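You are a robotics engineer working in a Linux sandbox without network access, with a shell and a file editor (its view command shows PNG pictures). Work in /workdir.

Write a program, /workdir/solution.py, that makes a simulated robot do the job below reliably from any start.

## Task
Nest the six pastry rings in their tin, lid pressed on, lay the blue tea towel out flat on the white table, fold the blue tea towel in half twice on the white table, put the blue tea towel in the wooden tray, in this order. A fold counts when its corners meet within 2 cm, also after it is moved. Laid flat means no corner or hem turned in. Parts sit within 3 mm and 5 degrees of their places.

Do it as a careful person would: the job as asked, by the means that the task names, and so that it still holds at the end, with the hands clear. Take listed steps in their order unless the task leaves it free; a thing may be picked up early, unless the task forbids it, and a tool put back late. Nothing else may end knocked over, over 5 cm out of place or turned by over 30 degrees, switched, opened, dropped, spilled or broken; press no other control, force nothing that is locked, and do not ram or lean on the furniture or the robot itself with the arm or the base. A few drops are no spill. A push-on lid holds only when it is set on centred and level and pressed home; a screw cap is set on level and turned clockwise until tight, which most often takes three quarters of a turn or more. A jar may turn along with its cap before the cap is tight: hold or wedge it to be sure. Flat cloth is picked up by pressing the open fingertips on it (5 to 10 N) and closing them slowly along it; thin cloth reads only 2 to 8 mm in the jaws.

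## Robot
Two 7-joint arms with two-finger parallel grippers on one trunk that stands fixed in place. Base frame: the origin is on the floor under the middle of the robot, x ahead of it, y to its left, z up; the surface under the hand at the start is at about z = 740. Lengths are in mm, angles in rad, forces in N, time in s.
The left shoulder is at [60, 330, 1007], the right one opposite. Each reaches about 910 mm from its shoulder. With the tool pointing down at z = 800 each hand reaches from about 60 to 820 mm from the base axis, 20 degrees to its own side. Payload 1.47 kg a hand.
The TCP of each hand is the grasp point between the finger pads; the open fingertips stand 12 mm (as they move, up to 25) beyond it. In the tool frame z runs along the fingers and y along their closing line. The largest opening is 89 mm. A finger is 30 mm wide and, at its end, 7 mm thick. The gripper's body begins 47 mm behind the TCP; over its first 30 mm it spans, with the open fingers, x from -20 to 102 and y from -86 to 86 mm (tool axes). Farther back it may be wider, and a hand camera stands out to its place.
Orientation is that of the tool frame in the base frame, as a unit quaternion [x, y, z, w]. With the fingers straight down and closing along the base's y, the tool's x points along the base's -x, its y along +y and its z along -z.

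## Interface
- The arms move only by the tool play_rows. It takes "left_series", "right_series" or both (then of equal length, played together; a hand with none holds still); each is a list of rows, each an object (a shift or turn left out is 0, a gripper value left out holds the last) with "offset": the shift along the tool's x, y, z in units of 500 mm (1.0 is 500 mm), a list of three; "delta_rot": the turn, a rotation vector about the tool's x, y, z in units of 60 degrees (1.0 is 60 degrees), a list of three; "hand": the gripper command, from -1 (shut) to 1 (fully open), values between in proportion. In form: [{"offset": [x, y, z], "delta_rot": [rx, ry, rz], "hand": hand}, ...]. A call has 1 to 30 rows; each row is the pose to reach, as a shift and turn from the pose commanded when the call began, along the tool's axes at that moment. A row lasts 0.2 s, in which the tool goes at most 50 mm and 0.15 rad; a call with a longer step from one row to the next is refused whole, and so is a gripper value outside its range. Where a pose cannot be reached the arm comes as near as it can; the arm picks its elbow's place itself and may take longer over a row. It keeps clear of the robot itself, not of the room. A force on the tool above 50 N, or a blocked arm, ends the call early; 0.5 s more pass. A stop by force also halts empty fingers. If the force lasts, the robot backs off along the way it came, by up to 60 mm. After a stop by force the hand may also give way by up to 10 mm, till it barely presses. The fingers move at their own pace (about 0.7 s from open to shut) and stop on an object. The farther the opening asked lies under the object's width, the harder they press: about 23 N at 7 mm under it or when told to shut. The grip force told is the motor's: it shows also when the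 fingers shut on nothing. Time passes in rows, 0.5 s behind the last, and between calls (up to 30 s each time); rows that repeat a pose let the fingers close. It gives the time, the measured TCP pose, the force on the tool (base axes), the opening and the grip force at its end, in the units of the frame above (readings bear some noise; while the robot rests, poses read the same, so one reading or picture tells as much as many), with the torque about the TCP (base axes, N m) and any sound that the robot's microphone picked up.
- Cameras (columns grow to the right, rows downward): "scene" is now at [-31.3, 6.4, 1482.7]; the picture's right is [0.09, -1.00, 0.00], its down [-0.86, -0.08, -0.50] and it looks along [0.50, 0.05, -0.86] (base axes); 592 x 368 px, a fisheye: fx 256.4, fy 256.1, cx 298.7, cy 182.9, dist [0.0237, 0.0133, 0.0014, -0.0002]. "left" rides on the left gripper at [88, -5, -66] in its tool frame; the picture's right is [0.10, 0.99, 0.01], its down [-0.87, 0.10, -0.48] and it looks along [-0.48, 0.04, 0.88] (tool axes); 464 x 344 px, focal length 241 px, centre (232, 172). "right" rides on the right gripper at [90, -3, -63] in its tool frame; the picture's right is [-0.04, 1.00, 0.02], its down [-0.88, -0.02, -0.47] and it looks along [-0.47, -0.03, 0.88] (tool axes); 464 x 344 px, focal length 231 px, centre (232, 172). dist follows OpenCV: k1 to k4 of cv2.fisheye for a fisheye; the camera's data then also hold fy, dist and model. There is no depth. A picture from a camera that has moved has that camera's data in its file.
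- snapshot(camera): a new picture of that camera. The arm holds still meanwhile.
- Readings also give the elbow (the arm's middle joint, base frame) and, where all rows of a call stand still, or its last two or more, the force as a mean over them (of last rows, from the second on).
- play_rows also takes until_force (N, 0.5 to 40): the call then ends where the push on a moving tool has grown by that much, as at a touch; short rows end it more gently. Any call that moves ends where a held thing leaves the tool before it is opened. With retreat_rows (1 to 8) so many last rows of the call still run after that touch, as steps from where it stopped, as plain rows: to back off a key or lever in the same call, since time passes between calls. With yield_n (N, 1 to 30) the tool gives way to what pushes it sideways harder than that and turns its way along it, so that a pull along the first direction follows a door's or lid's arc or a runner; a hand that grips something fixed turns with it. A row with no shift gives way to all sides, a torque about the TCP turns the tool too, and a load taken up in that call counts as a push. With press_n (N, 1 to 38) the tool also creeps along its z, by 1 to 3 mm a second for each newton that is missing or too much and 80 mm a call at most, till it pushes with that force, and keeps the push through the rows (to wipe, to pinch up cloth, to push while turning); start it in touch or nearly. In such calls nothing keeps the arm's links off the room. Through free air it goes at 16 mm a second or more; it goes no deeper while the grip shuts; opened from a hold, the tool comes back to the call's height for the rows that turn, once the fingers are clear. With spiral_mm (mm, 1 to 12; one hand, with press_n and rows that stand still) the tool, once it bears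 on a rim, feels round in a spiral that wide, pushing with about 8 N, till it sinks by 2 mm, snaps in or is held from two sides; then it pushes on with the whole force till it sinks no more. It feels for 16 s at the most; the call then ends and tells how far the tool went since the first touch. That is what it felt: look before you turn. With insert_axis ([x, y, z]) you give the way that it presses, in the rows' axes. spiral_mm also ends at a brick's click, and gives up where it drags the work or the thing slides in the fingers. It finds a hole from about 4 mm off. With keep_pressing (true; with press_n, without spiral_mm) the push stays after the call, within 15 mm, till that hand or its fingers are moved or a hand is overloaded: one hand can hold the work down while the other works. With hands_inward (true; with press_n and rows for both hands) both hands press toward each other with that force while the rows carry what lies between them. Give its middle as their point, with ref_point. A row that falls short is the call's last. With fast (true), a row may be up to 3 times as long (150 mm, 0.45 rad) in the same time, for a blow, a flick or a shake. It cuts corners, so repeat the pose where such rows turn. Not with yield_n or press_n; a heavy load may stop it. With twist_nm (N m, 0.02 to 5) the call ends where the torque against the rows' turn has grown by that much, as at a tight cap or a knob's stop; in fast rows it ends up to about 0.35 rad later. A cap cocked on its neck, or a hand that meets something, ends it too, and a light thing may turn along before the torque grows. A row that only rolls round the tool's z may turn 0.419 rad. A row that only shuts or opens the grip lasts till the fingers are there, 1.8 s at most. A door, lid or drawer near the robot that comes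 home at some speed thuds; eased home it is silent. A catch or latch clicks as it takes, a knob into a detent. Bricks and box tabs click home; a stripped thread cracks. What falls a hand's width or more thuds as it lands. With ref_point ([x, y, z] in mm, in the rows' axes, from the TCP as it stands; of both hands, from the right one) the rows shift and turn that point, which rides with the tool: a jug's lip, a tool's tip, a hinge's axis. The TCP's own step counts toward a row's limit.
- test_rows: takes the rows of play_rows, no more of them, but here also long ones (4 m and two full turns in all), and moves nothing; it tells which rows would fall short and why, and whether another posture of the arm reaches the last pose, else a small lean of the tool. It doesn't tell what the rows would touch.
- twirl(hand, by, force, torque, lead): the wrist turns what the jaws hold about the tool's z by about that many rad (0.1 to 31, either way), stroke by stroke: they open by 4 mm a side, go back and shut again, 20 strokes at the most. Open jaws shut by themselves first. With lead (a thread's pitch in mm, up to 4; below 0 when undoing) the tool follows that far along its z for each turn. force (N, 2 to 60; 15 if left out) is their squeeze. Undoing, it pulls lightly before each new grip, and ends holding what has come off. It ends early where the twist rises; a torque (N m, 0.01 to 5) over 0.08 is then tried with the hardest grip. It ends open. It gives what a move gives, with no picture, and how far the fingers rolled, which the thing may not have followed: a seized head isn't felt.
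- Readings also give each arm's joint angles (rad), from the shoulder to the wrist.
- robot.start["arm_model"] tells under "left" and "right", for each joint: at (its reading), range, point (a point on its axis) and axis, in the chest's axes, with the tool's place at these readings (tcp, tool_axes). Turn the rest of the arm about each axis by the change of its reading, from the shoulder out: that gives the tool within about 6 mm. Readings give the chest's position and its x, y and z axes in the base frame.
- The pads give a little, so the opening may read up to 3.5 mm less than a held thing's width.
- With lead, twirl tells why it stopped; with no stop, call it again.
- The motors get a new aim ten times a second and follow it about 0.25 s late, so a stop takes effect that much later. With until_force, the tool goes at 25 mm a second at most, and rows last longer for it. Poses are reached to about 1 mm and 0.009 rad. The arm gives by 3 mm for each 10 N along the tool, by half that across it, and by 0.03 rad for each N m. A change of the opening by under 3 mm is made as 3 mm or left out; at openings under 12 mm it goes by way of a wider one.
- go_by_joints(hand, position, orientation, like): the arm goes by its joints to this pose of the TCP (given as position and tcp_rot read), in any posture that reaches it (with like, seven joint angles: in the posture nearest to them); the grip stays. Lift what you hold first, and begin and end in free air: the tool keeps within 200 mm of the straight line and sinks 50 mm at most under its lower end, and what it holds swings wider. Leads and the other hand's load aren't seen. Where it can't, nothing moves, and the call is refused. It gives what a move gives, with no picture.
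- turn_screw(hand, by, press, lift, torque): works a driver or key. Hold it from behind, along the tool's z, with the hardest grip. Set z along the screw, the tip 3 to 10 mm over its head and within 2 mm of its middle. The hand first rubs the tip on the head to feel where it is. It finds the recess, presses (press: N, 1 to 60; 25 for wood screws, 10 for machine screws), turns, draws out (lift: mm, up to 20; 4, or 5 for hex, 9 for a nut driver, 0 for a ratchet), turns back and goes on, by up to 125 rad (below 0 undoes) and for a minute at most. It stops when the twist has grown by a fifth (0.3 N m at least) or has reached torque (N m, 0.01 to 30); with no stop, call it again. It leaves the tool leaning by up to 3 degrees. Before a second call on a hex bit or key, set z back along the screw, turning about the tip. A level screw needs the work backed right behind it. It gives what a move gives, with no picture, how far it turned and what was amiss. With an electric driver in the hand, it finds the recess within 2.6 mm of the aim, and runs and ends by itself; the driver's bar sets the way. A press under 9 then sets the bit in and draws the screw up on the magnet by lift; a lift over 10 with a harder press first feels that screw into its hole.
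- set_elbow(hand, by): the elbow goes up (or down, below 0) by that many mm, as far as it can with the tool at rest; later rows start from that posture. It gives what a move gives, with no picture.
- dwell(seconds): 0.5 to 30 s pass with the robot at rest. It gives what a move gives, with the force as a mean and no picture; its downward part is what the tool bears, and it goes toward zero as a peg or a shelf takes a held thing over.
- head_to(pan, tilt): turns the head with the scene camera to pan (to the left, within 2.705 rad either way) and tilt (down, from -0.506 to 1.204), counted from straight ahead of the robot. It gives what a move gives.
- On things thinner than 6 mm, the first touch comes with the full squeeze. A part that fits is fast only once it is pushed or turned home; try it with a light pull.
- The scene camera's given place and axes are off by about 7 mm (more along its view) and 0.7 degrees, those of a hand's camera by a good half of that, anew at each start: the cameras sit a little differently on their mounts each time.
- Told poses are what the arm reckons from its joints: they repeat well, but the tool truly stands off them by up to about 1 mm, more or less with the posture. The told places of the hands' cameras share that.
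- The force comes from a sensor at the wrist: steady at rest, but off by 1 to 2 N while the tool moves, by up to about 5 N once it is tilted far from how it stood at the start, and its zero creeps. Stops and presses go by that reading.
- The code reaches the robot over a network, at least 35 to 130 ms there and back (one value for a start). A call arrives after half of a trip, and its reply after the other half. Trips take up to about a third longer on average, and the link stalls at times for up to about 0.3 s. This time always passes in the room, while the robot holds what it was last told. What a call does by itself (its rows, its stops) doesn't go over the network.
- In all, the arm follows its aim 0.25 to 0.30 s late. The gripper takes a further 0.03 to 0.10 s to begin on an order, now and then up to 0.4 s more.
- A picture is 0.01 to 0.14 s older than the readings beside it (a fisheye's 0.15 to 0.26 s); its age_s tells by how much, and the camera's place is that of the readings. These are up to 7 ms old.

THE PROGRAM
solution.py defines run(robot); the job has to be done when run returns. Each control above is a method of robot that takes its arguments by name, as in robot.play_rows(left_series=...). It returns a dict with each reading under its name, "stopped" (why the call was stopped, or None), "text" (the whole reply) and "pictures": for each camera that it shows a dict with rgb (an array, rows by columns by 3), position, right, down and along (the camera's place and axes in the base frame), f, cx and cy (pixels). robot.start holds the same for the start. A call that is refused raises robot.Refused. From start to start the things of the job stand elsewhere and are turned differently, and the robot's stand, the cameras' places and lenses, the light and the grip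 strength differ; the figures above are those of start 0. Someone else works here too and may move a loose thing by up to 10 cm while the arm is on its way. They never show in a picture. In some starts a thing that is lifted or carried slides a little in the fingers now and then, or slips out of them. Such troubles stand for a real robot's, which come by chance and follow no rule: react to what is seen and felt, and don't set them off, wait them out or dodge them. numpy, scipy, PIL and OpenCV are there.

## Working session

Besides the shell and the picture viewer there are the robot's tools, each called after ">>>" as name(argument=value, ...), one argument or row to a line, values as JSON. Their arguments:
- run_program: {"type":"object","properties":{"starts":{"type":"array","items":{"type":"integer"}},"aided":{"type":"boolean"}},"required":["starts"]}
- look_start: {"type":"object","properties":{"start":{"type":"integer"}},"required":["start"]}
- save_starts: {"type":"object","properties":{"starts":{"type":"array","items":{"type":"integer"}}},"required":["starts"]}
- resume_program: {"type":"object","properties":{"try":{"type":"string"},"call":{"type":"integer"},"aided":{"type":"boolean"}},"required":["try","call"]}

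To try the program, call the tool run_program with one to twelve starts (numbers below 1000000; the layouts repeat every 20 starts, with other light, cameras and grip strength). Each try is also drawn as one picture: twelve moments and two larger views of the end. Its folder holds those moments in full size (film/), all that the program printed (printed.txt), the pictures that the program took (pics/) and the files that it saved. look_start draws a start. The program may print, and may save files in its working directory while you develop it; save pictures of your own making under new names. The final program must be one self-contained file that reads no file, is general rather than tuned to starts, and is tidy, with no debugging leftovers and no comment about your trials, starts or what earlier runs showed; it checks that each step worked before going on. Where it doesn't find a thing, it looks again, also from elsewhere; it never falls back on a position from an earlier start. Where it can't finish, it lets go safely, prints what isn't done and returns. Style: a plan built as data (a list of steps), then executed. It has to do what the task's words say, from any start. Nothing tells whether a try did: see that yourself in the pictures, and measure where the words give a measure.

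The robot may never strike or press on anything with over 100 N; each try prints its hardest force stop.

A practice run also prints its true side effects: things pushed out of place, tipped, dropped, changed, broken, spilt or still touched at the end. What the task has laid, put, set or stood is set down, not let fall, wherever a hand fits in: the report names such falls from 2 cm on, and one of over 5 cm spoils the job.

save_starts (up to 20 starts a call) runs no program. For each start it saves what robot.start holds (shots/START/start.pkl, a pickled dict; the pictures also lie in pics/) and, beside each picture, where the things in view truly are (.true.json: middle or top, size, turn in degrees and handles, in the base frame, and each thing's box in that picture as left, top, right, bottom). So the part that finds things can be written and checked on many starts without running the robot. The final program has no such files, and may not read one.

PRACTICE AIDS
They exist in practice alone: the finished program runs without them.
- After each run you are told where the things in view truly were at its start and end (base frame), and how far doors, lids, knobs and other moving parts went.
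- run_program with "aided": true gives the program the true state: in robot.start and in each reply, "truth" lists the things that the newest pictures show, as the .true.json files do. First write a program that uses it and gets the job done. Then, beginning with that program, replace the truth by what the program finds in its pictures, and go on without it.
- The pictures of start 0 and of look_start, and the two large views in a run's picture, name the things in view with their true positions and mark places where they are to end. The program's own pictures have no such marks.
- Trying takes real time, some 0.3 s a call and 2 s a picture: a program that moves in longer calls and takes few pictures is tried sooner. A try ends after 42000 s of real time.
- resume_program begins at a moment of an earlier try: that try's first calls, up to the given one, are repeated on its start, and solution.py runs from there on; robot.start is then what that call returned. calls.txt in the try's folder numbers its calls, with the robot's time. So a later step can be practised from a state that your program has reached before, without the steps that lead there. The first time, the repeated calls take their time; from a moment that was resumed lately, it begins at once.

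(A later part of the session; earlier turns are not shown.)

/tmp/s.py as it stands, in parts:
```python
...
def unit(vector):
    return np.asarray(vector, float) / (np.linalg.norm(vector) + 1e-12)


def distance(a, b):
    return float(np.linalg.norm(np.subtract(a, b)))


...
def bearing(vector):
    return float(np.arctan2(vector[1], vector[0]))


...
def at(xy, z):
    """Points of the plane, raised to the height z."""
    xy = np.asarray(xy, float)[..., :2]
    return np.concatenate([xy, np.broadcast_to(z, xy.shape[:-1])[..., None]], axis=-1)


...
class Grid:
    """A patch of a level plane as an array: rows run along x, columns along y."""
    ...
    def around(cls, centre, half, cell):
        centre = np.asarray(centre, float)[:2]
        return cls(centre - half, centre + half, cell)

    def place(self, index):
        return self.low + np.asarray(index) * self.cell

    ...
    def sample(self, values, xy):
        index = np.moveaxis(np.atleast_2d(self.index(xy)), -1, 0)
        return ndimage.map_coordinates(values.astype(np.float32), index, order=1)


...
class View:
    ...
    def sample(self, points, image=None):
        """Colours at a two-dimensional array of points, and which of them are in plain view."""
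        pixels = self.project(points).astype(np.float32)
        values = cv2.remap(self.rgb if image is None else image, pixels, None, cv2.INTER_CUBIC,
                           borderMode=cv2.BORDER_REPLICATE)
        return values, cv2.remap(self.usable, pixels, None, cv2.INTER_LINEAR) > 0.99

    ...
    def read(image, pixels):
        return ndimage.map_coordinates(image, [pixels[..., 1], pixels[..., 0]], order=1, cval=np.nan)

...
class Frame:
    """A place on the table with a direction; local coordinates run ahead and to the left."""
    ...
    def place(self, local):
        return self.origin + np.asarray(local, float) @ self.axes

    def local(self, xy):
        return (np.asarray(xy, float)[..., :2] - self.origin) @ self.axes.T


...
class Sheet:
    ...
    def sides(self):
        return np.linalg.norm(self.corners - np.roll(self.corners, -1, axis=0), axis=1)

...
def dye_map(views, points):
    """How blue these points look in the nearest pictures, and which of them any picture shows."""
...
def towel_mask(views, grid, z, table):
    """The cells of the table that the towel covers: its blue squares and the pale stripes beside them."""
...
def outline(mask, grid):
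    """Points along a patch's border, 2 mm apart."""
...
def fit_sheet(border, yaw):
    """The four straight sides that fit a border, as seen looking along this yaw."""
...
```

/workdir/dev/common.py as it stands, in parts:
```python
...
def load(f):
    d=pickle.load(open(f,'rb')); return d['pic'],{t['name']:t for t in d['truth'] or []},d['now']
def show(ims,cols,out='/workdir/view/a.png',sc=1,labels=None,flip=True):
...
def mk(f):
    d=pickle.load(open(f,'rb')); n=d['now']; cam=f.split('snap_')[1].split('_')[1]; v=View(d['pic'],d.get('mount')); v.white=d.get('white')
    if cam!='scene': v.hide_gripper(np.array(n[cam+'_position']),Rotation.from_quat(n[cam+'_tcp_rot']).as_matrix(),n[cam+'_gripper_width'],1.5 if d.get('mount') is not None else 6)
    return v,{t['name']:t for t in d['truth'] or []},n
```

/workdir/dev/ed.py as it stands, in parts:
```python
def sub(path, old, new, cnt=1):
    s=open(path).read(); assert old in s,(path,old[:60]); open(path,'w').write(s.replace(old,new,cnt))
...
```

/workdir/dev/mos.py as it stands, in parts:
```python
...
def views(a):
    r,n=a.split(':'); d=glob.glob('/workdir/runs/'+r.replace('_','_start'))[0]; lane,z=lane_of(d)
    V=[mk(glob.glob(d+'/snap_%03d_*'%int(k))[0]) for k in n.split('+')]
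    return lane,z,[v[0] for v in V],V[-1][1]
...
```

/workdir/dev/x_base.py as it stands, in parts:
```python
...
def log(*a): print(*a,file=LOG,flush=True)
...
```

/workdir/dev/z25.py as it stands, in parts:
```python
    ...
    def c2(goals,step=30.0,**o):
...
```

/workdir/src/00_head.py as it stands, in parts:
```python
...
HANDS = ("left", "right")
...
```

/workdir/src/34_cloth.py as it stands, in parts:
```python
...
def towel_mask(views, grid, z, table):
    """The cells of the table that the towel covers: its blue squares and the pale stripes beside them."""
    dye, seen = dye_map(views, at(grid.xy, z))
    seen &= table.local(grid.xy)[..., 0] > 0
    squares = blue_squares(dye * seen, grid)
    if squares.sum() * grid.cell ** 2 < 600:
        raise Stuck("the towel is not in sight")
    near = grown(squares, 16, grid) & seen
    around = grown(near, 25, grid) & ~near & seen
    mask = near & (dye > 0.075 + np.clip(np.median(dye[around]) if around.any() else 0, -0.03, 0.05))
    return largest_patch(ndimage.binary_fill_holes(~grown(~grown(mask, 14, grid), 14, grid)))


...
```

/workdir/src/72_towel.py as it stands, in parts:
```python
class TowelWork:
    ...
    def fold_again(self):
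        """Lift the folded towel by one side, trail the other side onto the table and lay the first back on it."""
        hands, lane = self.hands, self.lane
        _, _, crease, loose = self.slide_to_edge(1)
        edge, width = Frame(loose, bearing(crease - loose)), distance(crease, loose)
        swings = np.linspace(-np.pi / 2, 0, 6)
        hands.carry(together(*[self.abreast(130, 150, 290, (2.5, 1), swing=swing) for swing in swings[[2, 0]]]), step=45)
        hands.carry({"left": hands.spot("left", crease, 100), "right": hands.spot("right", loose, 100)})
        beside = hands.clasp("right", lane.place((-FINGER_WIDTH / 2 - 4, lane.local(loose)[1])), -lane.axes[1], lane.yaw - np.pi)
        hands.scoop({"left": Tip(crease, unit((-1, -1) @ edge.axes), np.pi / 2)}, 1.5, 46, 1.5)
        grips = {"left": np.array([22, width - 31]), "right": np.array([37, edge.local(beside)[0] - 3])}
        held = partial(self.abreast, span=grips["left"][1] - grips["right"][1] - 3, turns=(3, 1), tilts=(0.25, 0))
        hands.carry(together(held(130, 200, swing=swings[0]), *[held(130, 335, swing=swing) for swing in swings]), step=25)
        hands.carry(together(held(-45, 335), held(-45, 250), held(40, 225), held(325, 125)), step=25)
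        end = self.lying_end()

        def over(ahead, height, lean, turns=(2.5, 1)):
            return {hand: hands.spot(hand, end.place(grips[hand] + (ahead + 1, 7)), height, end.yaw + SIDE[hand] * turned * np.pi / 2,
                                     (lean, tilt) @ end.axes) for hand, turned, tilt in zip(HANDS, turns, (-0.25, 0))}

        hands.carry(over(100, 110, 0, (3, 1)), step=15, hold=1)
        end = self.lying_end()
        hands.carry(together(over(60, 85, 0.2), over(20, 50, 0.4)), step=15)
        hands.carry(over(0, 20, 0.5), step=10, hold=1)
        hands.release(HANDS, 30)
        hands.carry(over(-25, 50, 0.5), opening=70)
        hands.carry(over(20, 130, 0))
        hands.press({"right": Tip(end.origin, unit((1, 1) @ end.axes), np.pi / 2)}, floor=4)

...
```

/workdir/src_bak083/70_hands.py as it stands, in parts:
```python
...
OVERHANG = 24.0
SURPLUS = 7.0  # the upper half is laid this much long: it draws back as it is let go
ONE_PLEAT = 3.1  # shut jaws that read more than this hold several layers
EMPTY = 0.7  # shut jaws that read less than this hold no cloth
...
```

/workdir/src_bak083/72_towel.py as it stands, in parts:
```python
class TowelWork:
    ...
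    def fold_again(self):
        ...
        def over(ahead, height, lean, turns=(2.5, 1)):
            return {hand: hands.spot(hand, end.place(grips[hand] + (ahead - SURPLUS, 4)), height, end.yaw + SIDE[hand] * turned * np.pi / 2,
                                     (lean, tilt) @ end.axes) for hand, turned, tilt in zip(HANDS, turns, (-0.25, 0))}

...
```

View /workdir/view/a.png

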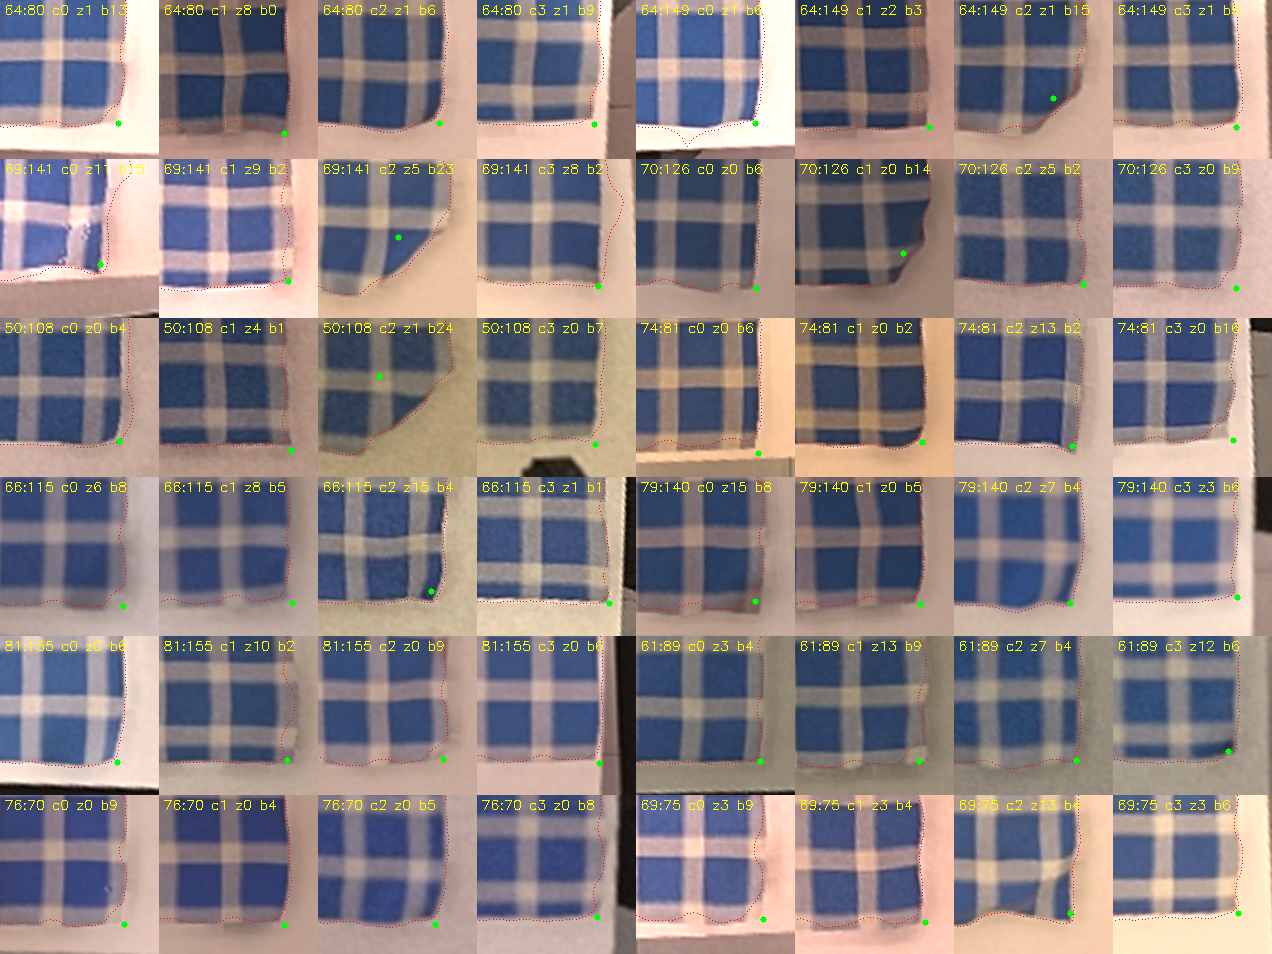

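```bash
cd /workdir && cat > dev/t40.py <<'E'
import re,ast,os
exec(open('/workdir/dev/common.py').read())
ims=[];lab=[]
for d in sys.argv[1:]:
    L=open(d+'/log.txt').read().split('\n'); S=[l for l in L if l.startswith('STATE')]
    if not S: continue
    s=ast.literal_eval(S[0].split(' ',2)[2]); tab=Frame(np.array(s['table'][0]),s['table'][1])
    for i,l in enumerate(L):
        if ' snap ' in l: sn=int(l.split()[2]); cn=l.split()[0]
        if l.startswith('< scoop'): sc=l; pre=sn; pc=cn
        if l.startswith('< lay_flat'):
            op=ast.literal_eval(sc.split('None ')[-1])
            for h in (0,1):
                m=re.search(HANDS[h]+r':Tip\((\[.*?\]) to(-?\d+)',sc); p=np.array(ast.literal_eval(m.group(1))); a=np.radians(int(m.group(2)))
                v,T,_=mk(glob.glob(d+'/snap_%03d*'%(pre-1+h))[0]); c=np.array(T['blue tea towel']['own_corners']); k=cdist([p],c[:,:2]).argmin()
                fr=Frame(p,a-np.pi/4); G=Grid((-20,-20),(70,70),0.7); im=np.ascontiguousarray(v.sample(at(fr.place(G.xy),s['z']+3))[0]*1.2)
                q=(fr.local(c[k])+20)/0.7; cv2.circle(im,(int(q[1]),int(q[0])),2,(0,255,0),-1); cv2.circle(im,(28,28),2,(255,0,0),-1)
                v2,T,_=mk(glob.glob(d+'/snap_%03d*'%(sn+3+h))[0]); c2=np.array(T['blue tea towel']['own_corners']); tuck=574-distance(c2[k,:2],c2[(k+2)%4,:2])
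                ims.append(im); lab.append('%s %s%s z%d'%(d[14:],pc,'LR'[h],c[k,2]-s['z']))
                fr=Frame(c2[k,:2]+tuck*0.7*unit(c2[k,:2]-c2[(k+2)%4,:2]),tab.yaw+(np.pi,np.pi/2)[h]); im=np.ascontiguousarray(v2.sample(at(fr.place(G.xy),s['z']+3))[0]*1.2)
                q=(fr.local(c2[k])+20)/0.7; cv2.circle(im,(int(q[1]),int(q[0])),2,(0,255,0),-1)
                ims.append(im); lab.append('t%d z%d g%.1f'%(tuck,c2[k,2]-s['z'],op[h]))
show(ims,10,labels=lab)
E
python3 dev/t40.py runs/083_start* runs/075_start*
```

```text
(no output)
```

View /workdir/view/a.png

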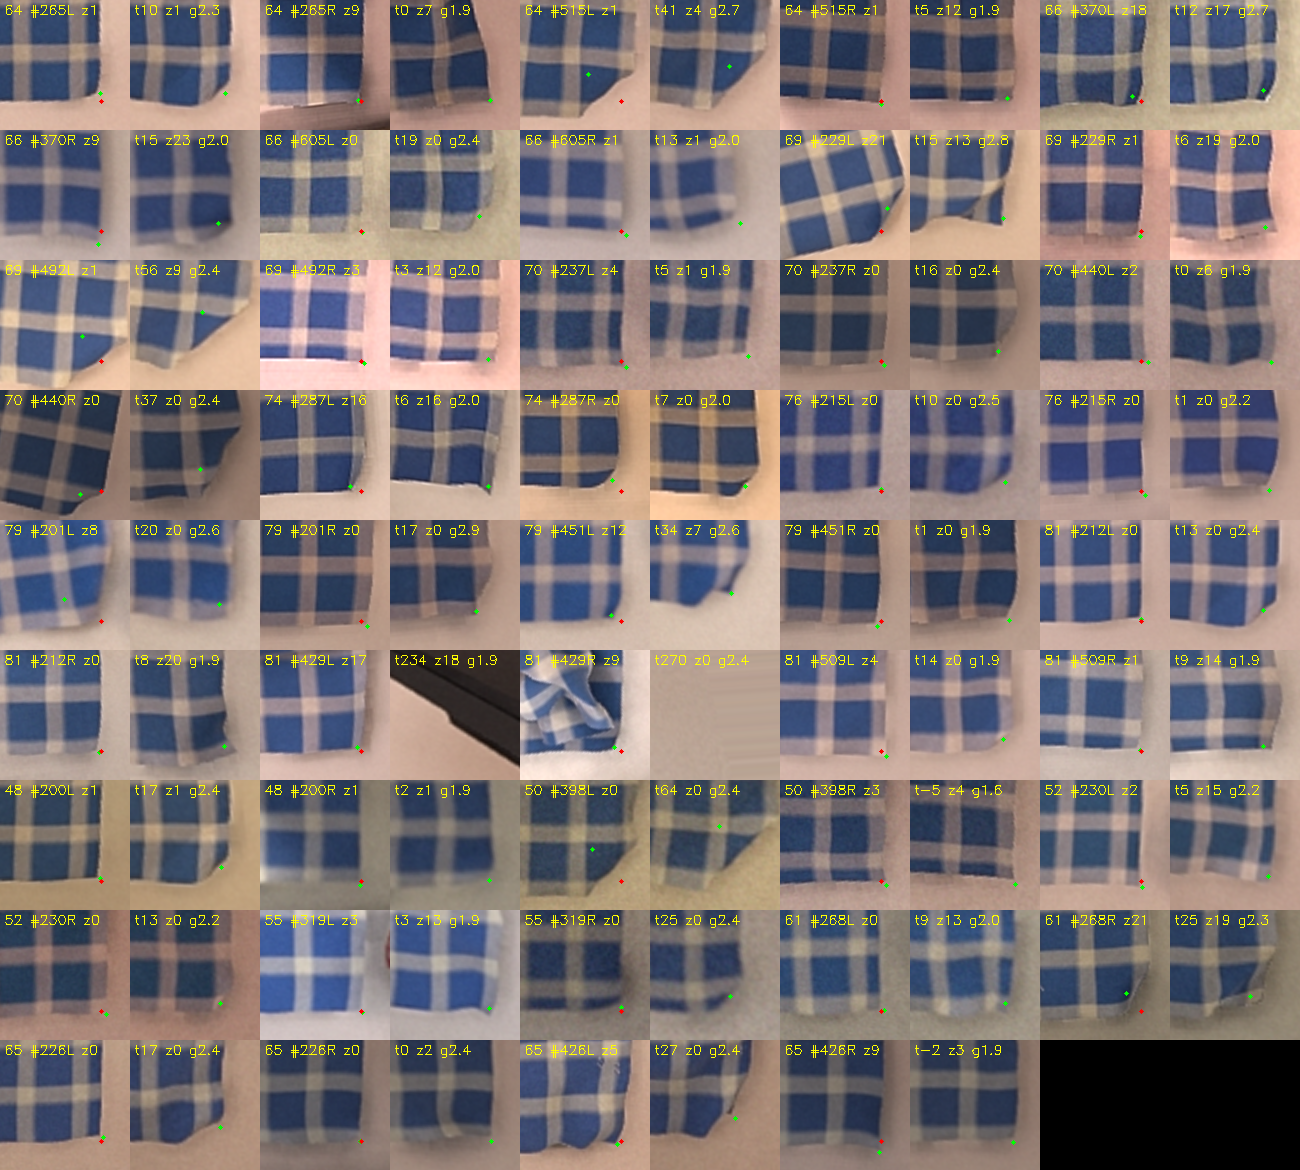

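```bash
cd /workdir && cat > dev/t41.py <<'E'
import re,ast,os
exec(open('/workdir/dev/common.py').read())
out=[]
for d in sorted(glob.glob('runs/0[4-9]*_start*')):
    if not os.path.exists(d+'/log.txt'): continue
    L=open(d+'/log.txt').read().split('\n'); S=[l for l in L if l.startswith('STATE')]
    if not S: continue
    s=ast.literal_eval(S[0].split(' ',2)[2]); tab=Frame(np.array(s['table'][0]),s['table'][1]); last=None
    for l in L:
        if ' snap ' in l: sn=int(l.split()[2])
        if l.startswith('< fit_sheet'):
            sd=ast.literal_eval(re.search(r'sides(\[.*?\])',l).group(1))
            if np.abs(np.array(sd)-[470,330]*2).max()>20 or 'TOWEL' not in l: continue
            c=np.array(ast.literal_eval(re.search(r'TOWEL (\[\[.*\]\])',l).group(1)),float)
            if last is not None and np.abs(c-last).max()<2: continue
            last=c
            try: views=[mk(glob.glob(d+'/snap_%03d*'%k)[0])[0] for k in (sn-1,sn)]
            except Exception as e: continue
            grid=Grid.around(c[:,:2].mean(0),380,1.5); b=outline(towel_mask(views,grid,s['z']+3,tab),grid); sh=fit_sheet(b,tab.yaw)
            for i in range(4):
                tip=sh.tip(i); fr=Frame(tip.place,bearing(tip.inward)-np.pi/4); G=Grid((-30,-30),(90,90),1.0); P=at(fr.place(G.xy),s['z']+3)
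                t=c[cdist([tip.place],c[:,:2]).argmin()]
                out.append(dict(id='%s_%s:%d c%d'%(d[5:8],d[14:],sn,i),dye=dye_map(views,P)[0]*(tab.local(P[...,:2])[...,0]>0),rgb=views[i<2].sample(P)[0].astype(np.uint8),blunt=np.linalg.norm(b-tip.place,axis=1).min(),tuck=(t[:2]-tip.place)@tip.inward,z=t[2]-s['z'],open='open True' in l))
pickle.dump(out,open('/tmp/corners.pkl','wb')); print(len(out))
E
time python3 dev/t41.py; python3 - <<'E'
import pickle
o=pickle.load(open('/tmp/corners.pkl','rb'))
print('; '.join('%s t%d b%d z%d %s'%(c['id'],c['tuck'],c['blunt'],c['z'],'O' if c['open'] else 'x') for c in sorted(o,key=lambda c:-c['tuck']) if c['tuck']>16))
print('; '.join('%s t%d b%d'%(c['id'],c['tuck'],c['blunt']) for c in sorted(o,key=lambda c:-c['blunt']) if c['tuck']<10 and c['blunt']>10.5))
E
```

```text
380
075_50:106 c2 t56 b26 z1 x; 075_50:104 c2 t54 b24 z0 x; 075_50:100 c2 t52 b26 z0 x; 075_50:102 c2 t51 b26 z0 x; 083_69:141 c2 t39 b23 z5 x; 083_64:141 c2 t32 b19 z4 x; 083_70:118 c1 t28 b17 z0 x; 083_64:143 c2 t27 b17 z1 x; 083_70:120 c1 t25 b18 z0 x; 083_64:145 c2 t23 b16 z1 x; 066_45:10 c1 t21 b10 z0 x; 083_79:61 c2 t21 b19 z0 x; 083_70:122 c1 t20 b13 z0 x; 066_45:5 c1 t20 b9 z0 x; 066_45:7 c1 t19 b9 z0 x; 083_69:141 c0 t19 b15 z11 x; 075_61:81 c1 t17 b11 z21 x; 065_35:69 c3 t17 b11 z12 x; 065_45:71 c1 t17 b9 z0 x; 051_11:72 c3 t16 b10 z12 x; 083_79:63 c2 t16 b20 z0 x
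083_74:77 c3 t2 b15; 075_65:114 c0 t8 b15; 066_45:3 c3 t8 b14; 074_45:3 c3 t8 b14; 065_45:69 c3 t8 b14; 067_45:3 c3 t8 b13; 068_45:3 c3 t8 b13; 069_45:3 c3 t8 b13; 073_45:3 c3 t8 b13; 074_45:10 c3 t5 b13; 083_81:63 c0 t1 b13; 075_65:118 c2 t8 b13; 083_64:76 c0 t3 b13; 083_66:175 c2 t8 b13; 075_65:63 c0 t3 b13; 075_65:116 c0 t7 b13; 051_8:68 c0 t1 b13; 075_55:102 c0 t-4 b13; 073_45:11 c3 t7 b13; 075_55:102 c3 t4 b13; 083_81:67 c0 t1 b12; 075_65:63 c2 t8 b12; 058_8:3 c0 t1 b12; 083_81:65 c0 t0 b12; 057_8:3 c0 t1 b12; 056_8:3 c0 t1 b12; 075_52:65 c3 t3 b12; 053_8:3 c0 t1 b12; 083_74:73 c3 t0 b11; 075_65:118 c0 t2 b11; 075_65:120 c0 t1 b11; 075_55:104 c3 t1 b11; 083_74:75 c3 t-2 b11; 083_64:74 c0 t1 b11; 075_55:106 c3 t0 b11; 075_65:65 c2 t7 b11; 083_66:177 c2 t1 b11; 075_55:106 c0 t-3 b11; 065_32:74 c2 t8 b11; 075_65:120 c2 t5 b11; 083_76:62 c0 t1 b11; 083_70:66 c3 t7 b11; 075_65:122 c2 t4 b10; 075_55:100 c1 t8 b10; 083_81:147 c2 t7 b10; 083_79:132 c0 t6 b10; 075_65:122 c0 t2 b10
real	0m12.874s
user	0m11.828s
sys	0m1.163s
```

```bash
cd /workdir && grep -h "^< sheet (., 0" runs/083_start*/log.txt runs/075_start*/log.txt | sed 's/.*open/open/' | sort | uniq -c; grep -h "^< fit_sheet" runs/083_start70/log.txt runs/083_start64/log.txt runs/075_start50/log.txt| sed 's/.*sides/sides/; s/TOWEL.*open/open/' | tr '\n' ';'; grep -h "^TOWEL" runs/083_start70/log.txt | head -3
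```

```text
      1 open 0.97
      7 open 0.98
     25 open 0.99
     71 open 1.0
sides[468, 323, 464, 333] flaw11.5) open 0.99;sides[465, 328, 472, 330] flaw9.4) open 1.0;sides[465, 328, 471, 331] flaw8.8) open 1.0;sides[465, 329, 472, 331] flaw9.6) open 1.0;sides[466, 328, 471, 331] flaw8.9) open 1.0;sides[232, 332, 234, 335] flaw8.8) open 0.52;sides[232, 331, 234, 335] flaw9.1) open 0.52;sides[207, 334, 212, 334] flaw6.2) open 0.51;sides[174, 247, 170, 259] flaw17.8) open 0.27;sides[172, 249, 170, 257] flaw18.1) open 0.27;sides[170, 239, 168, 258] flaw19.3) open 0.27;sides[464, 321, 470, 333] flaw17.3) open 0.99;sides[464, 328, 472, 332] flaw18.4) open 1.0;sides[463, 329, 472, 332] flaw13.7) open 1.0;sides[464, 329, 472, 333] flaw14.4) open 1.0;sides[464, 329, 472, 333] flaw14.5) open 1.0;sides[232, 330, 234, 336] flaw7.4) open 0.52;sides[232, 330, 234, 336] flaw8.8) open 0.52;sides[210, 334, 209, 336] flaw3.3) open 0.52;sides[173, 239, 170, 231] flaw13.8) open 0.26;sides[171, 239, 170, 232] flaw9.7) open 0.26;sides[136, 238, 133, 234] flaw6.7) open 0.27;sides[234, 172, 239, 149] flaw12.0) open 0.24;sides[448, 317, 474, 334] flaw20.4) open 0.98;sides[470, 325, 475, 334] flaw12.0) open 1.0;sides[471, 324, 474, 334] flaw13.8) open 1.0;sides[470, 323, 472, 332] flaw12.4) open 1.0;sides[471, 324, 474, 334] flaw13.7) open 1.0;sides[234, 328, 234, 339] flaw8.7) open 0.51;sides[233, 328, 235, 339] flaw9.5) open 0.51;sides[210, 330, 211, 335] flaw17.4) open 0.49;sides[170, 238, 171, 236] flaw14.7) open 0.25;sides[170, 238, 172, 234] flaw13.9) open 0.25;sides[134, 237, 138, 237] flaw4.3) open 0.26;sides[233, 155, 236, 181] flaw13.4) open 0.25;sides[219, 152, 241, 119] flaw13.3) open 0.25;sides[249, 155, 247, 119] flaw15.2) open 0.25;sides[246, 154, 239, 120] flaw8.8) open 0.25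;sides[465, 317, 470, 335] flaw19.1) open 0.98;sides[480, 326, 468, 333] flaw18.1) open 1.0;sides[465, 327, 472, 331] flaw16.6) open 0.99;sides[465, 327, 472, 332] flaw16.0) open 0.99;sides[465, 326, 472, 333] flaw15.6) open 0.99;sides[234, 328, 234, 339] flaw10.5) open 0.52;sides[235, 328, 234, 339] flaw10.8) open 0.52;sides[208, 333, 212, 336] flaw9.4) open 0.52;sides[275, 291, 234, 283] flaw90.7) open 0.36;sides[280, 311, 223, 265] flaw84.2) open 0.36;sides[468, 323, 467, 330] flaw25.7) open 0.99;sides[467, 324, 468, 328] flaw27.0) open 0.99;sides[466, 325, 467, 332] flaw25.2) open 0.99;sides[468, 324, 468, 334] flaw25.2) open 0.99;sides[470, 324, 468, 333] flaw25.0) open 0.99;TOWEL hang [[440, -24, 808], [417, -330, 772], [432, -344, 1227], [459, -91, 1225]] open 0.08 top 1242.0 sides [308, 455, 254, 422] {}
TOWEL hang [[458, -73, 1248], [429, -354, 1231], [427, -390, 796], [476, -87, 799]] open 0.09 top 1248.0 sides [283, 436, 306, 449] {}
TOWEL lay_flat [[794, -98, 747], [739, -414, 746], [283, -346, 755], [337, -28, 746]] open 0.99 top 759.0 sides [320, 461, 322, 462] {}
```

```bash
cd /workdir && python3 - <<'E'
import pickle,numpy as np
o=pickle.load(open('/tmp/corners.pkl','rb'))
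for c in o:
    d=c['dye']; c['pale']=int(d[34:40,60:115].mean()<d[60:66,60:115].mean())+int(d[60:115,34:40].mean()<d[60:115,60:66].mean())
for p in (0,1,2):
    for far in (0,1):
        q=[c for c in o if c['pale']==p and (c['id'][-1] in '12')==far]
        print(p,'far' if far else 'near',len(q),' '.join('%d/%d'%(c['blunt'],c['tuck']) for c in sorted(q,key=lambda c:-c['blunt'])[:22]))
E
python3 dev/t26.py 083_70:86 083_64:92 083_64:86 083_74:81; grep -n "63\.\|STUCK" runs/083_start70/log.txt | cut -c1-250 | grep -v "^[0-9]*:  #.*t=.*real.*[0-9]63\." | head; cat runs/083_start70/calls.txt | grep -i "force\|stop" | grep -v until | head
```

```text
0 near 7 7/0 4/2 4/1 4/0 1/-2 1/-1 1/-2
0 far 43 26/51 26/52 24/54 16/14 12/15 12/15 11/15 11/15 11/15 11/15 11/15 11/17 10/21 9/19 9/20 9/-2 8/13 7/9 7/-2 7/-6 6/-3 5/-4
1 near 100 14/8 14/8 14/8 13/8 13/8 13/8 13/8 13/5 13/12 13/1 13/-4 13/7 12/1 12/1 12/1 12/14 12/3 12/1 11/17 11/7 10/6 10/16
1 far 92 26/56 22/15 19/12 19/32 18/25 17/28 13/20 13/8 12/8 12/13 11/11 11/7 11/8 11/10 11/5 11/11 10/4 10/8 10/10 10/4 10/0 9/0
2 near 83 15/10 15/2 15/8 15/19 13/1 13/3 13/3 13/7 13/4 12/1 12/0 11/0 11/2 11/1 11/1 11/-2 11/1 11/0 11/-3 11/1 10/2 10/0
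2 far 55 23/39 20/16 19/21 17/27 16/23 13/8 12/10 11/1 10/7 10/1 10/5 9/2 8/5 8/1 8/4 7/8 7/0 7/5 7/3 6/0 6/-2 6/0
32:< note (., {left:(., ., ., ., ., .), right:(., ., ., ., ., .)}) -> None (740.00, Frame([286.0, 0.0] -6.0), Frame([409.0, -583.2] -10.9), (Part([551.3, 30.6] r34 1.70), Part([352.2, -296.8] r22 1.60), Part([292.1, -119.8] r10 1.53), Part([271.7, -3
40:< touch_table (.) -> None (745.24, Frame([286.0, 0.0] -6.0), Frame([409.0, -583.2] -10.9), (Part([551.3, 30.6] r34 1.70), Part([352.2, -296.8] r22 1.60), Part([292.1, -119.8] r10 1.53), Part([271.7, -366.7] r26 1.44), Part([524.0, 116.8] r18 1.40)
41:< note (., {left:(., ., ., ., ., .), right:(., ., ., ., ., .)}) -> None (745.24, Frame([290.0, 0.0] -7.0), Frame([409.0, -583.2] -10.9), (Part([551.0, 28.2] r34 1.70), Part([355.5, -295.9] r22 1.58), Part([273.2, -364.2] r26 1.58), Part([415.0, 14
43:  #36 play 8  t=63 real 7.1    ('l', [550.8, 63.4, 859.9], [0.1, 0.1, 0.2], 88.8)
172:STUCK a part was not in the grip
174:  #123 play 4  t=208 real 0.9    ('l', [551.8, 63.1, 859.1], [-0.1, 0.2, 0.3], 88.8)
208:< inspect (., Part([363.6, -85.0] r14 1.38)) -> (Part([364.4, -86.4] r14 1.19), left) 
487:STUCK the towel does not lie squarely folded
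494:STUCK the towel does not lie squarely folded
499:STUCK the towel does not lie flat
```

View /workdir/view/a.png

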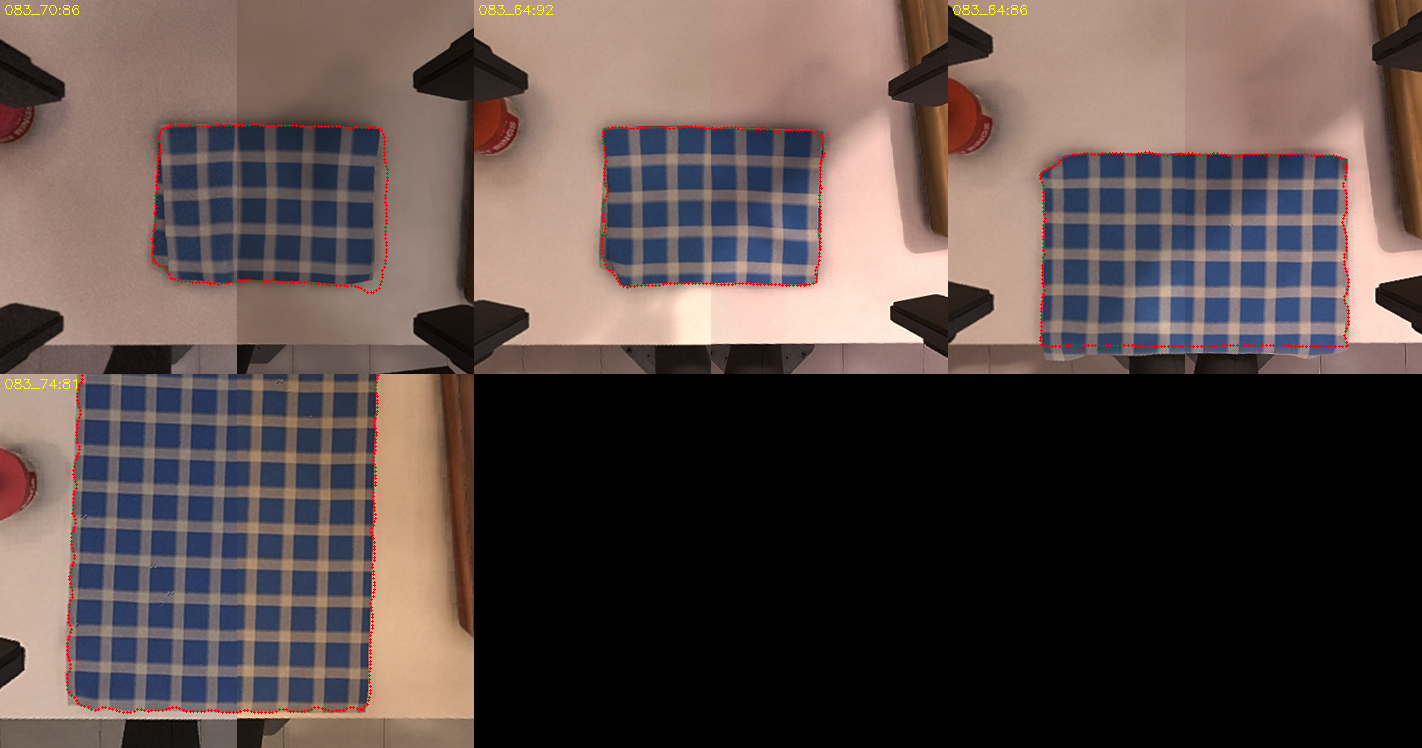

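```bash
cd /workdir && cat dev/ed.py dev/t26.py && sed -n 1,90p src/20_view.py | grep -n "tints" -A14 | head -40; python3 - <<'E'
import re,ast,os
exec(open('/workdir/dev/common.py').read())
ims=[];lab=[]
for a in open('/tmp/f2.txt').read().split():
    r,n=a.split(':'); d='runs/%s_start%s'%tuple(r.split('_')); n=int(n)
    s=ast.literal_eval([l for l in open(d+'/log.txt') if l.startswith('STATE')][0].split(' ',2)[2]); tab=Frame(np.array(s['table'][0]),s['table'][1])
    V=[mk(glob.glob(d+'/snap_%03d*'%k)[0]) for k in (n-1,n)]; c=np.array(V[1][1]['blue tea towel']['own_corners'])
    fr=Frame(c[:,:2].mean(0),tab.yaw); G=Grid((-30,150),(90,270),0.5)
    ims.append(V[0][0].sample(at(fr.place(G.xy),s['z']+5))[0]*1.2); lab.append(a)
show(ims,5,labels=lab)
E
```

```text
def sub(path, old, new, cnt=1):
    s=open(path).read(); assert old in s,(path,old[:60]); open(path,'w').write(s.replace(old,new,cnt))
def between(path,a,b,new):
    s=open(path).read(); i=s.index(a); j=s.index(b,i) if b else len(s); open(path,'w').write(s[:i]+new+s[j:])
H='src/70_hands.py'; T='src/72_towel.py'; C='src/34_cloth.py'; B='src/50_bench.py'; P='src/90_plan.py'; R='src/40_rig.py'; TIN='src/60_tin.py'
import ast,os
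exec(open('/workdir/dev/common.py').read())
ims=[];lab=[]
for a in sys.argv[1:]:
    r,n=a.split(':'); d='runs/'+r.replace('_','_start'); fs=[glob.glob(d+'/snap_%03d*'%(int(n)-k))[0] for k in (1,0)]
    s=ast.literal_eval([l for l in open(d+'/log.txt') if l.startswith('STATE')][0].split(' ',2)[2]); tab=Frame(np.array(s['table'][0]),s['table'][1]); z=s['z']
    tray=Frame(np.array(s['tray'][0]),s['tray'][1]); left=tab.local(s['tin'])[1]-37; right=tab.local(tray.place(rectangle(TRAY_SIZE)))[:,1].max()
    lane=Frame(tab.place((0,max((left+right)/2,left-220))),tab.yaw)
    V=[mk(f)[0] for f in fs]; g=Grid.around(lane.place((250,0)),380,1.5); bd=outline(towel_mask(V,g,z+3,tab),g)
    G=Grid((-30,-260),(float(os.environ.get('D',380)),260),1.1); P=at(lane.place(G.xy),z+3); A,B=[v.sample(P)[0] for v in V]
    im=np.where((G.xy[...,1]>0)[...,None],A,B).clip(0,255).astype(np.uint8).copy()
    for p in G.index(lane.local(bd))[::2]: cv2.circle(im,(int(p[1]),int(p[0])),1,(255,0,0),-1)
    if 'open_out' in fs[0] or 'lay_flat' in fs[0]:
        T={h:farthest_tip(bd,(1,SIDE[h])@lane.axes) for h in HANDS}
        print(a,'span %d'%distance(T['left'].place,T['right'].place),[(lane.local(t.place).round().tolist(),round(t.angle,2),int(min(distance(t.place,s['tin'])-37,(np.abs(tray.local(t.place))-[150,115]).max()))) for t in T.values()])
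    ims.append(im); lab.append(a)
show(ims,int(os.environ.get('C',3)),labels=lab)
54:    def tints(self):
55-        """Images of redness and blueness against green, both zero for the table's own colour."""
56-        white = table_white(self) if self.white is None else self.white
57-        logs = np.log(cv2.GaussianBlur(self.rgb, (0, 0), 0.7) / white + 0.08).astype(np.float32)
58-        return logs[..., 0] - logs[..., 1], logs[..., 2] - logs[..., 1]
59-
60-    def hide_gripper(self, tcp, axes, opening, margin):
61-        inner, tip = opening / 2, fingertip(opening)
62-        boxes = [((-15, 15), (inner, inner + 8), (-40, tip)),
63-                 ((-16, 16), (inner, inner + 13), (-40, tip - 11)),
64-                 ((-20, 20), (inner, inner + 36), (-70, tip - 50)),
65-                 ((-20, 22), (0, 86), (-70, -44))]
66-        for xs, ys, zs in boxes:
67-            spans = [(low - margin, high + margin) for low, high in (xs, ys, zs)]
68-            corners = np.stack(np.meshgrid(*spans), axis=-1).reshape(-1, 3)
```

View /workdir/view/a.png

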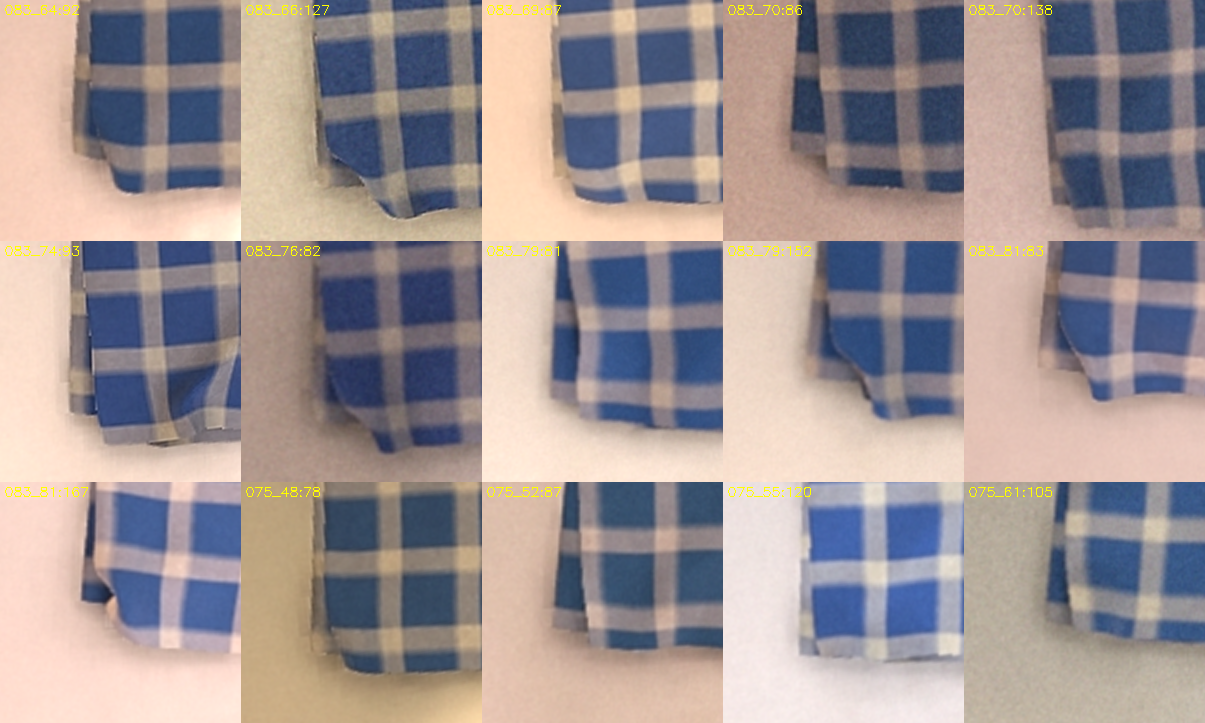

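```bash
cd /workdir && cp -r src src_bak085 && cp src_bak083/70_hands.py src_bak083/72_towel.py src/ && python3 - <<'E'
exec(open('dev/ed.py').read())
sub(H,"SURPLUS = 7.0  # the upper half is laid this much long: it draws back as it is let go\n","")
sub(T,"(ahead - SURPLUS, 4)","(ahead, 9)")
sub(T,'grips = {"left": np.array([22, width - 31]), "right": np.array([37, edge.local(beside)[0] - 3])}','grips = {"left": np.array([27, width - 31]), "right": np.array([36, edge.local(beside)[0] - 3])}')
sub(C,"""    mask = near & (dye > 0.075 + np.clip(np.median(dye[around]) if around.any() else 0, -0.03, 0.05))
""","""    total, weight = (cv2.GaussianBlur(around * layer, (0, 0), 12 / grid.cell) for layer in (dye.clip(-0.04, 0.16), 1.0))
    mask = near & (dye > 0.075 + total / (weight + 1e-4))
""")
E
cp /tmp/corners.pkl /tmp/corners0.pkl; python3 dev/t41.py; python3 - <<'E'
import pickle,numpy as np
o=pickle.load(open('/tmp/corners.pkl','rb'))
for c in o:
    d=c['dye']; c['pale']=int(d[34:40,60:115].mean()<d[60:66,60:115].mean())+int(d[60:115,34:40].mean()<d[60:115,60:66].mean())
for p in (0,1,2):
    for far in (0,1):
        q=[c for c in o if c['pale']==p and (c['id'][-1] in '12')==far]
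        print(p,'far' if far else 'near',len(q),' '.join('%d/%d'%(c['blunt'],c['tuck']) for c in sorted(q,key=lambda c:-c['blunt'])[:18]))
E
cat src/35_arms.py; grep -n "< clasp" -A14 runs/083_start66/log.txt | sed -n 17,32p | cut -c1-200; python3 dev/t26.py 083_70:86 083_69:141 083_74:81
```

```text
380
0 near 2 4/-3 2/-3
0 far 16 9/14 7/0 6/-2 5/5 4/0 4/1 4/3 3/6 3/3 1/-1 1/2 0/0 0/0 0/0 0/0 0/0
1 near 97 14/3 14/8 14/8 14/8 14/8 14/8 14/8 13/8 13/4 13/2 13/2 12/2 12/2 12/7 12/9 11/16 11/7 10/2
1 far 97 26/57 23/16 19/28 19/13 19/32 18/30 15/22 14/18 13/17 13/17 13/17 13/17 13/17 13/8 13/17 13/9 12/12 12/13
2 near 91 19/24 15/7 15/4 15/-3 14/7 14/16 13/0 13/2 13/2 12/1 12/2 12/0 12/8 12/0 12/0 12/1 12/6 12/2
2 far 77 28/54 28/53 27/57 24/39 20/22 19/14 18/26 17/17 16/23 12/24 12/20 12/23 12/7 12/10 11/1 10/2 10/-1 10/2
# ---------------------------------------------------------------- what the arms can do

# A hand as balls in tool axes (x, y, z, radius): fingers, body, camera and wrist.
HAND_BALLS = np.array([(0, 0, 10, 24), (0, 0, -20, 34), (0, 42, -70, 36), (0, -42, -70, 36),
                       (0, 0, -115, 52), (0, 0, -170, 50), (0, 0, -240, 62),
                       (95, 0, -76, 32), (62, 0, -115, 22)], float)


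def clearance(tool, other):
    """The gap between two hands."""
    first, second = (hand[:3] + HAND_BALLS[:, :3] @ tool_axes(hand).T for hand in (tool, other))
    apart = np.linalg.norm(first[:, None] - second, axis=-1)
    return float((apart - HAND_BALLS[:, 3] - HAND_BALLS[:, 3:]).min())


def arm_slack(hand, tool):
    """How much farther the arm could stretch."""
    fingers = tool_axes(tool)[:, 2]
    wrist = tool[:3] - WRIST_LENGTH * fingers - at(SHOULDER[hand], SHOULDER_Z)
    crank = unit(np.cross(fingers, [-wrist[1], wrist[0], 0]))
    return ARM_LENGTH - float(np.linalg.norm(wrist - WRIST_CRANK * crank))


def tips_at(xy, z, yaw, lean=(0.0, 0.0), opening=0.0):
    """The pose that puts the middle between the fingertips at a place."""
    tool = pose(xy, z, yaw, lean)
    tool[:3] -= fingertip(opening) * tool_axes(tool)[:, 2]
    return tool


def reaching(hand, xy, z, yaw, lean=(0.0, 0.0)):
    """Like tips_at, with the fingers leaning outward as far as it takes to get there."""
    outward = unit(np.subtract(xy[:2], SHOULDER[hand]))
    tools = [tips_at(xy, z, yaw, lean + extra * outward) for extra in np.arange(0, 1.3, 0.025)]
    return max(tools, key=lambda tool: min(arm_slack(hand, tool), 0.0))


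def within_wrist(hand, xy, yaw):
    """The nearest yaw that the wrist can take at this place."""
    middle = bearing(np.subtract(xy[:2], SHOULDER[hand])) + SIDE[hand] * np.pi
    return float(np.clip(yaw, middle - WRIST_RANGE, middle + WRIST_RANGE))


def yaw_choices(hand, xy, yaw, period=np.pi):
    """The yaws that are the same to the jaws and that the wrist can take."""
    yaws = yaw + period * np.arange(-round(12 / period), round(12 / period) + 1)
    return [choice for choice in yaws if within_wrist(hand, xy, choice) == choice]


700:< clasp (., right, [314.8, -244.0], [-0.1, 1.0], -3.08) -> [314.8, -244.0] (88.40, 4.10)
701-  #481 play 25  t=888 real 43.6    ('r', [488.3, -27.0, 1066.0], [0.5, -0.1, -0.6], 4.1)
702-  #482 play 30  t=895 real 57.6    ('r', [669.9, -543.2, 1043.7], [-0.6, -0.5, -0.3], 4.1)
703-  #483 play 20  t=900 real 31.8    ('r', [496.7, -396.9, 803.8], [-0.5, -0.7, 0.0], 4.1)
704-  #484 play 5  t=901 real 10.3    ('r', [474.7, -379.8, 778.1], [-0.4, -1.0, 0.1], 4.1)
705-  #485 play 1  t=902 real 8.6    ('r', [474.5, -379.7, 777.9], [-0.6, -0.3, 0.0], 29.9)
706-  #486 play 1  t=903 real 6.3    ('r', [450.6, -383.4, 807.6], [-0.4, -0.2, -0.1], 70.0)
707-  #487 play 5  t=906 real 5.2    ('r', [499.9, -390.1, 871.6], [-0.2, -0.2, 0.1], 70.0)
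708-  #488 play 22  t=911 real 4.6    ('r', [484.7, -404.6, 789.1], [-0.3, -0.3, 0.1], 0.0)
709-  #489 play 7  t=913 real 6.2    ('r', [459.9, -385.3, 774.6], [-0.3, -0.3, 0.1], 0.0)
710-  #490 play 12 {'press_n': 6} t=916 real 21.3    ('r', [460.5, -384.9, 765.0], [-1.2, -0.3, 5.7], 0.0)
711-  #491 play 3  t=917 real 6.5    ('r', [457.7, -385.3, 827.0], [-0.3, -0.4, -0.1], 0.0)
712-< press (., {right:Tip([446.9, -375.4] to-38 a1.57)}) -> None (88.40, 0.00)
713-< put_away (.) -> None TOWEL [[430, -393, 745], [442, -401, 738], [441, -391, 739], [433, -393, 740]] open 0.24
714-  #492 play 10  t=920 real 3.4    ('r', [551.4, -384.2, 986.5], [-0.1, -0.2, 0.1], 88.7)
--
```

View /workdir/view/a.png

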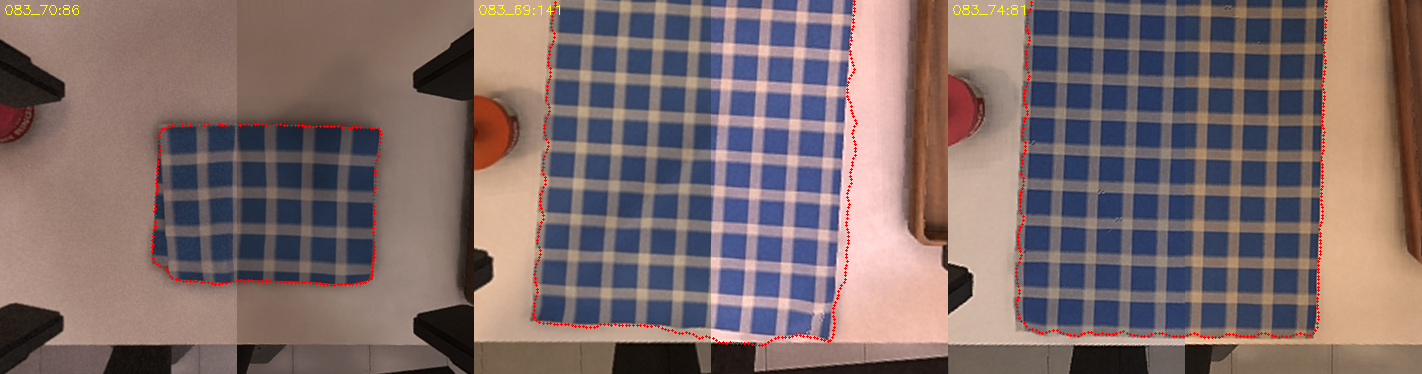

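```bash
cd /workdir && cat > dev/t42.py <<'E'
import re,ast,os
exec(open('/workdir/dev/common.py').read())
src=open('src/34_cloth.py').read()
cases=[]
for d in sorted(glob.glob('runs/0[4-9]*_start*')):
    if not os.path.exists(d+'/log.txt') or d[5:8] not in ('051','065','075','083'): continue
    L=open(d+'/log.txt').read().split('\n'); S=[l for l in L if l.startswith('STATE')]
    if not S: continue
    s=ast.literal_eval(S[0].split(' ',2)[2]); tab=Frame(np.array(s['table'][0]),s['table'][1]); last=None
    for l in L:
        if ' snap ' in l: sn=int(l.split()[2])
        if l.startswith('< fit_sheet'):
            sd=ast.literal_eval(re.search(r'sides(\[.*?\])',l).group(1))
            if np.abs(np.array(sd)-[470,330]*2).max()>20 or 'TOWEL' not in l: continue
            c=np.array(ast.literal_eval(re.search(r'TOWEL (\[\[.*\]\])',l).group(1)),float)
            if last is not None and np.abs(c-last).max()<2: continue
            last=c; cases.append((d[5:8]+'_'+d[14:]+':%d'%sn,[mk(glob.glob(d+'/snap_%03d*'%k)[0])[0] for k in (sn-1,sn)],c,s['z'],tab))
for name,subs in eval(sys.argv[1]).items():
    t=src
    for a,b in subs: assert a in t; t=t.replace(a,b)
    exec(t); E=[]
    for id_,views,c,z,tab in cases:
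        grid=Grid.around(c[:,:2].mean(0),380,1.5); b=outline(towel_mask(views,grid,z+3,tab),grid); sh=fit_sheet(b,tab.yaw)
        k=cdist(sh.corners,c[:,:2]).argmin(1); c=c[k]; sk=lambda c:distance(c[0,:2],c[2,:2])-distance(c[1,:2],c[3,:2])
        if min(distance(c[0,:2],c[2,:2]),distance(c[1,:2],c[3,:2]))>560: E.append((*sh.sides,sh.flaw,sk(sh.corners)-sk(c),np.linalg.norm(sh.corners-c[:,:2],axis=1).max()))
    E=np.array(E); print(name,len(E),'mean',E.mean(0).round(1),'sd',E.std(0).round(1),'max',E.max(0).round(0))
E
python3 dev/t42.py "{'now':[],'235':[('< 250','< 235')],'235,.055':[('< 250','< 235'),('0.075 +','0.055 +')],'235,.04':[('< 250','< 235'),('0.075 +','0.04 +')],'242,.055':[('< 250','< 242'),('0.075 +','0.055 +')]}"
```

```text
now 40 mean [469.  327.  471.  330.9  11.2   2.2   7.2] sd [3.  2.9 2.5 1.6 2.1 6.8 2.9] max [473. 332. 474. 334.  20.  16.  17.]
235 40 mean [469.  326.9 471.  330.9  11.3   2.2   7.1] sd [3.  2.9 2.5 1.6 2.1 6.8 2.9] max [473. 332. 474. 334.  20.  16.  17.]
235,.055 40 mean [470.3 328.5 472.7 332.4  11.6   2.3   7.8] sd [3.1 2.9 2.8 1.8 2.2 6.6 3.1] max [476. 334. 478. 336.  21.  17.  18.]
235,.04 40 mean [471.9 329.8 473.8 334.   12.3   2.6   8.7] sd [4.1 2.9 3.  1.6 2.4 6.7 3.3] max [484. 335. 481. 337.  21.  16.  19.]
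242,.055 40 mean [470.3 328.5 472.7 332.5  11.6   2.3   7.8] sd [3.2 2.9 2.8 1.8 2.2 6.6 3.1] max [476. 334. 478. 336.  21.  17.  18.]
```

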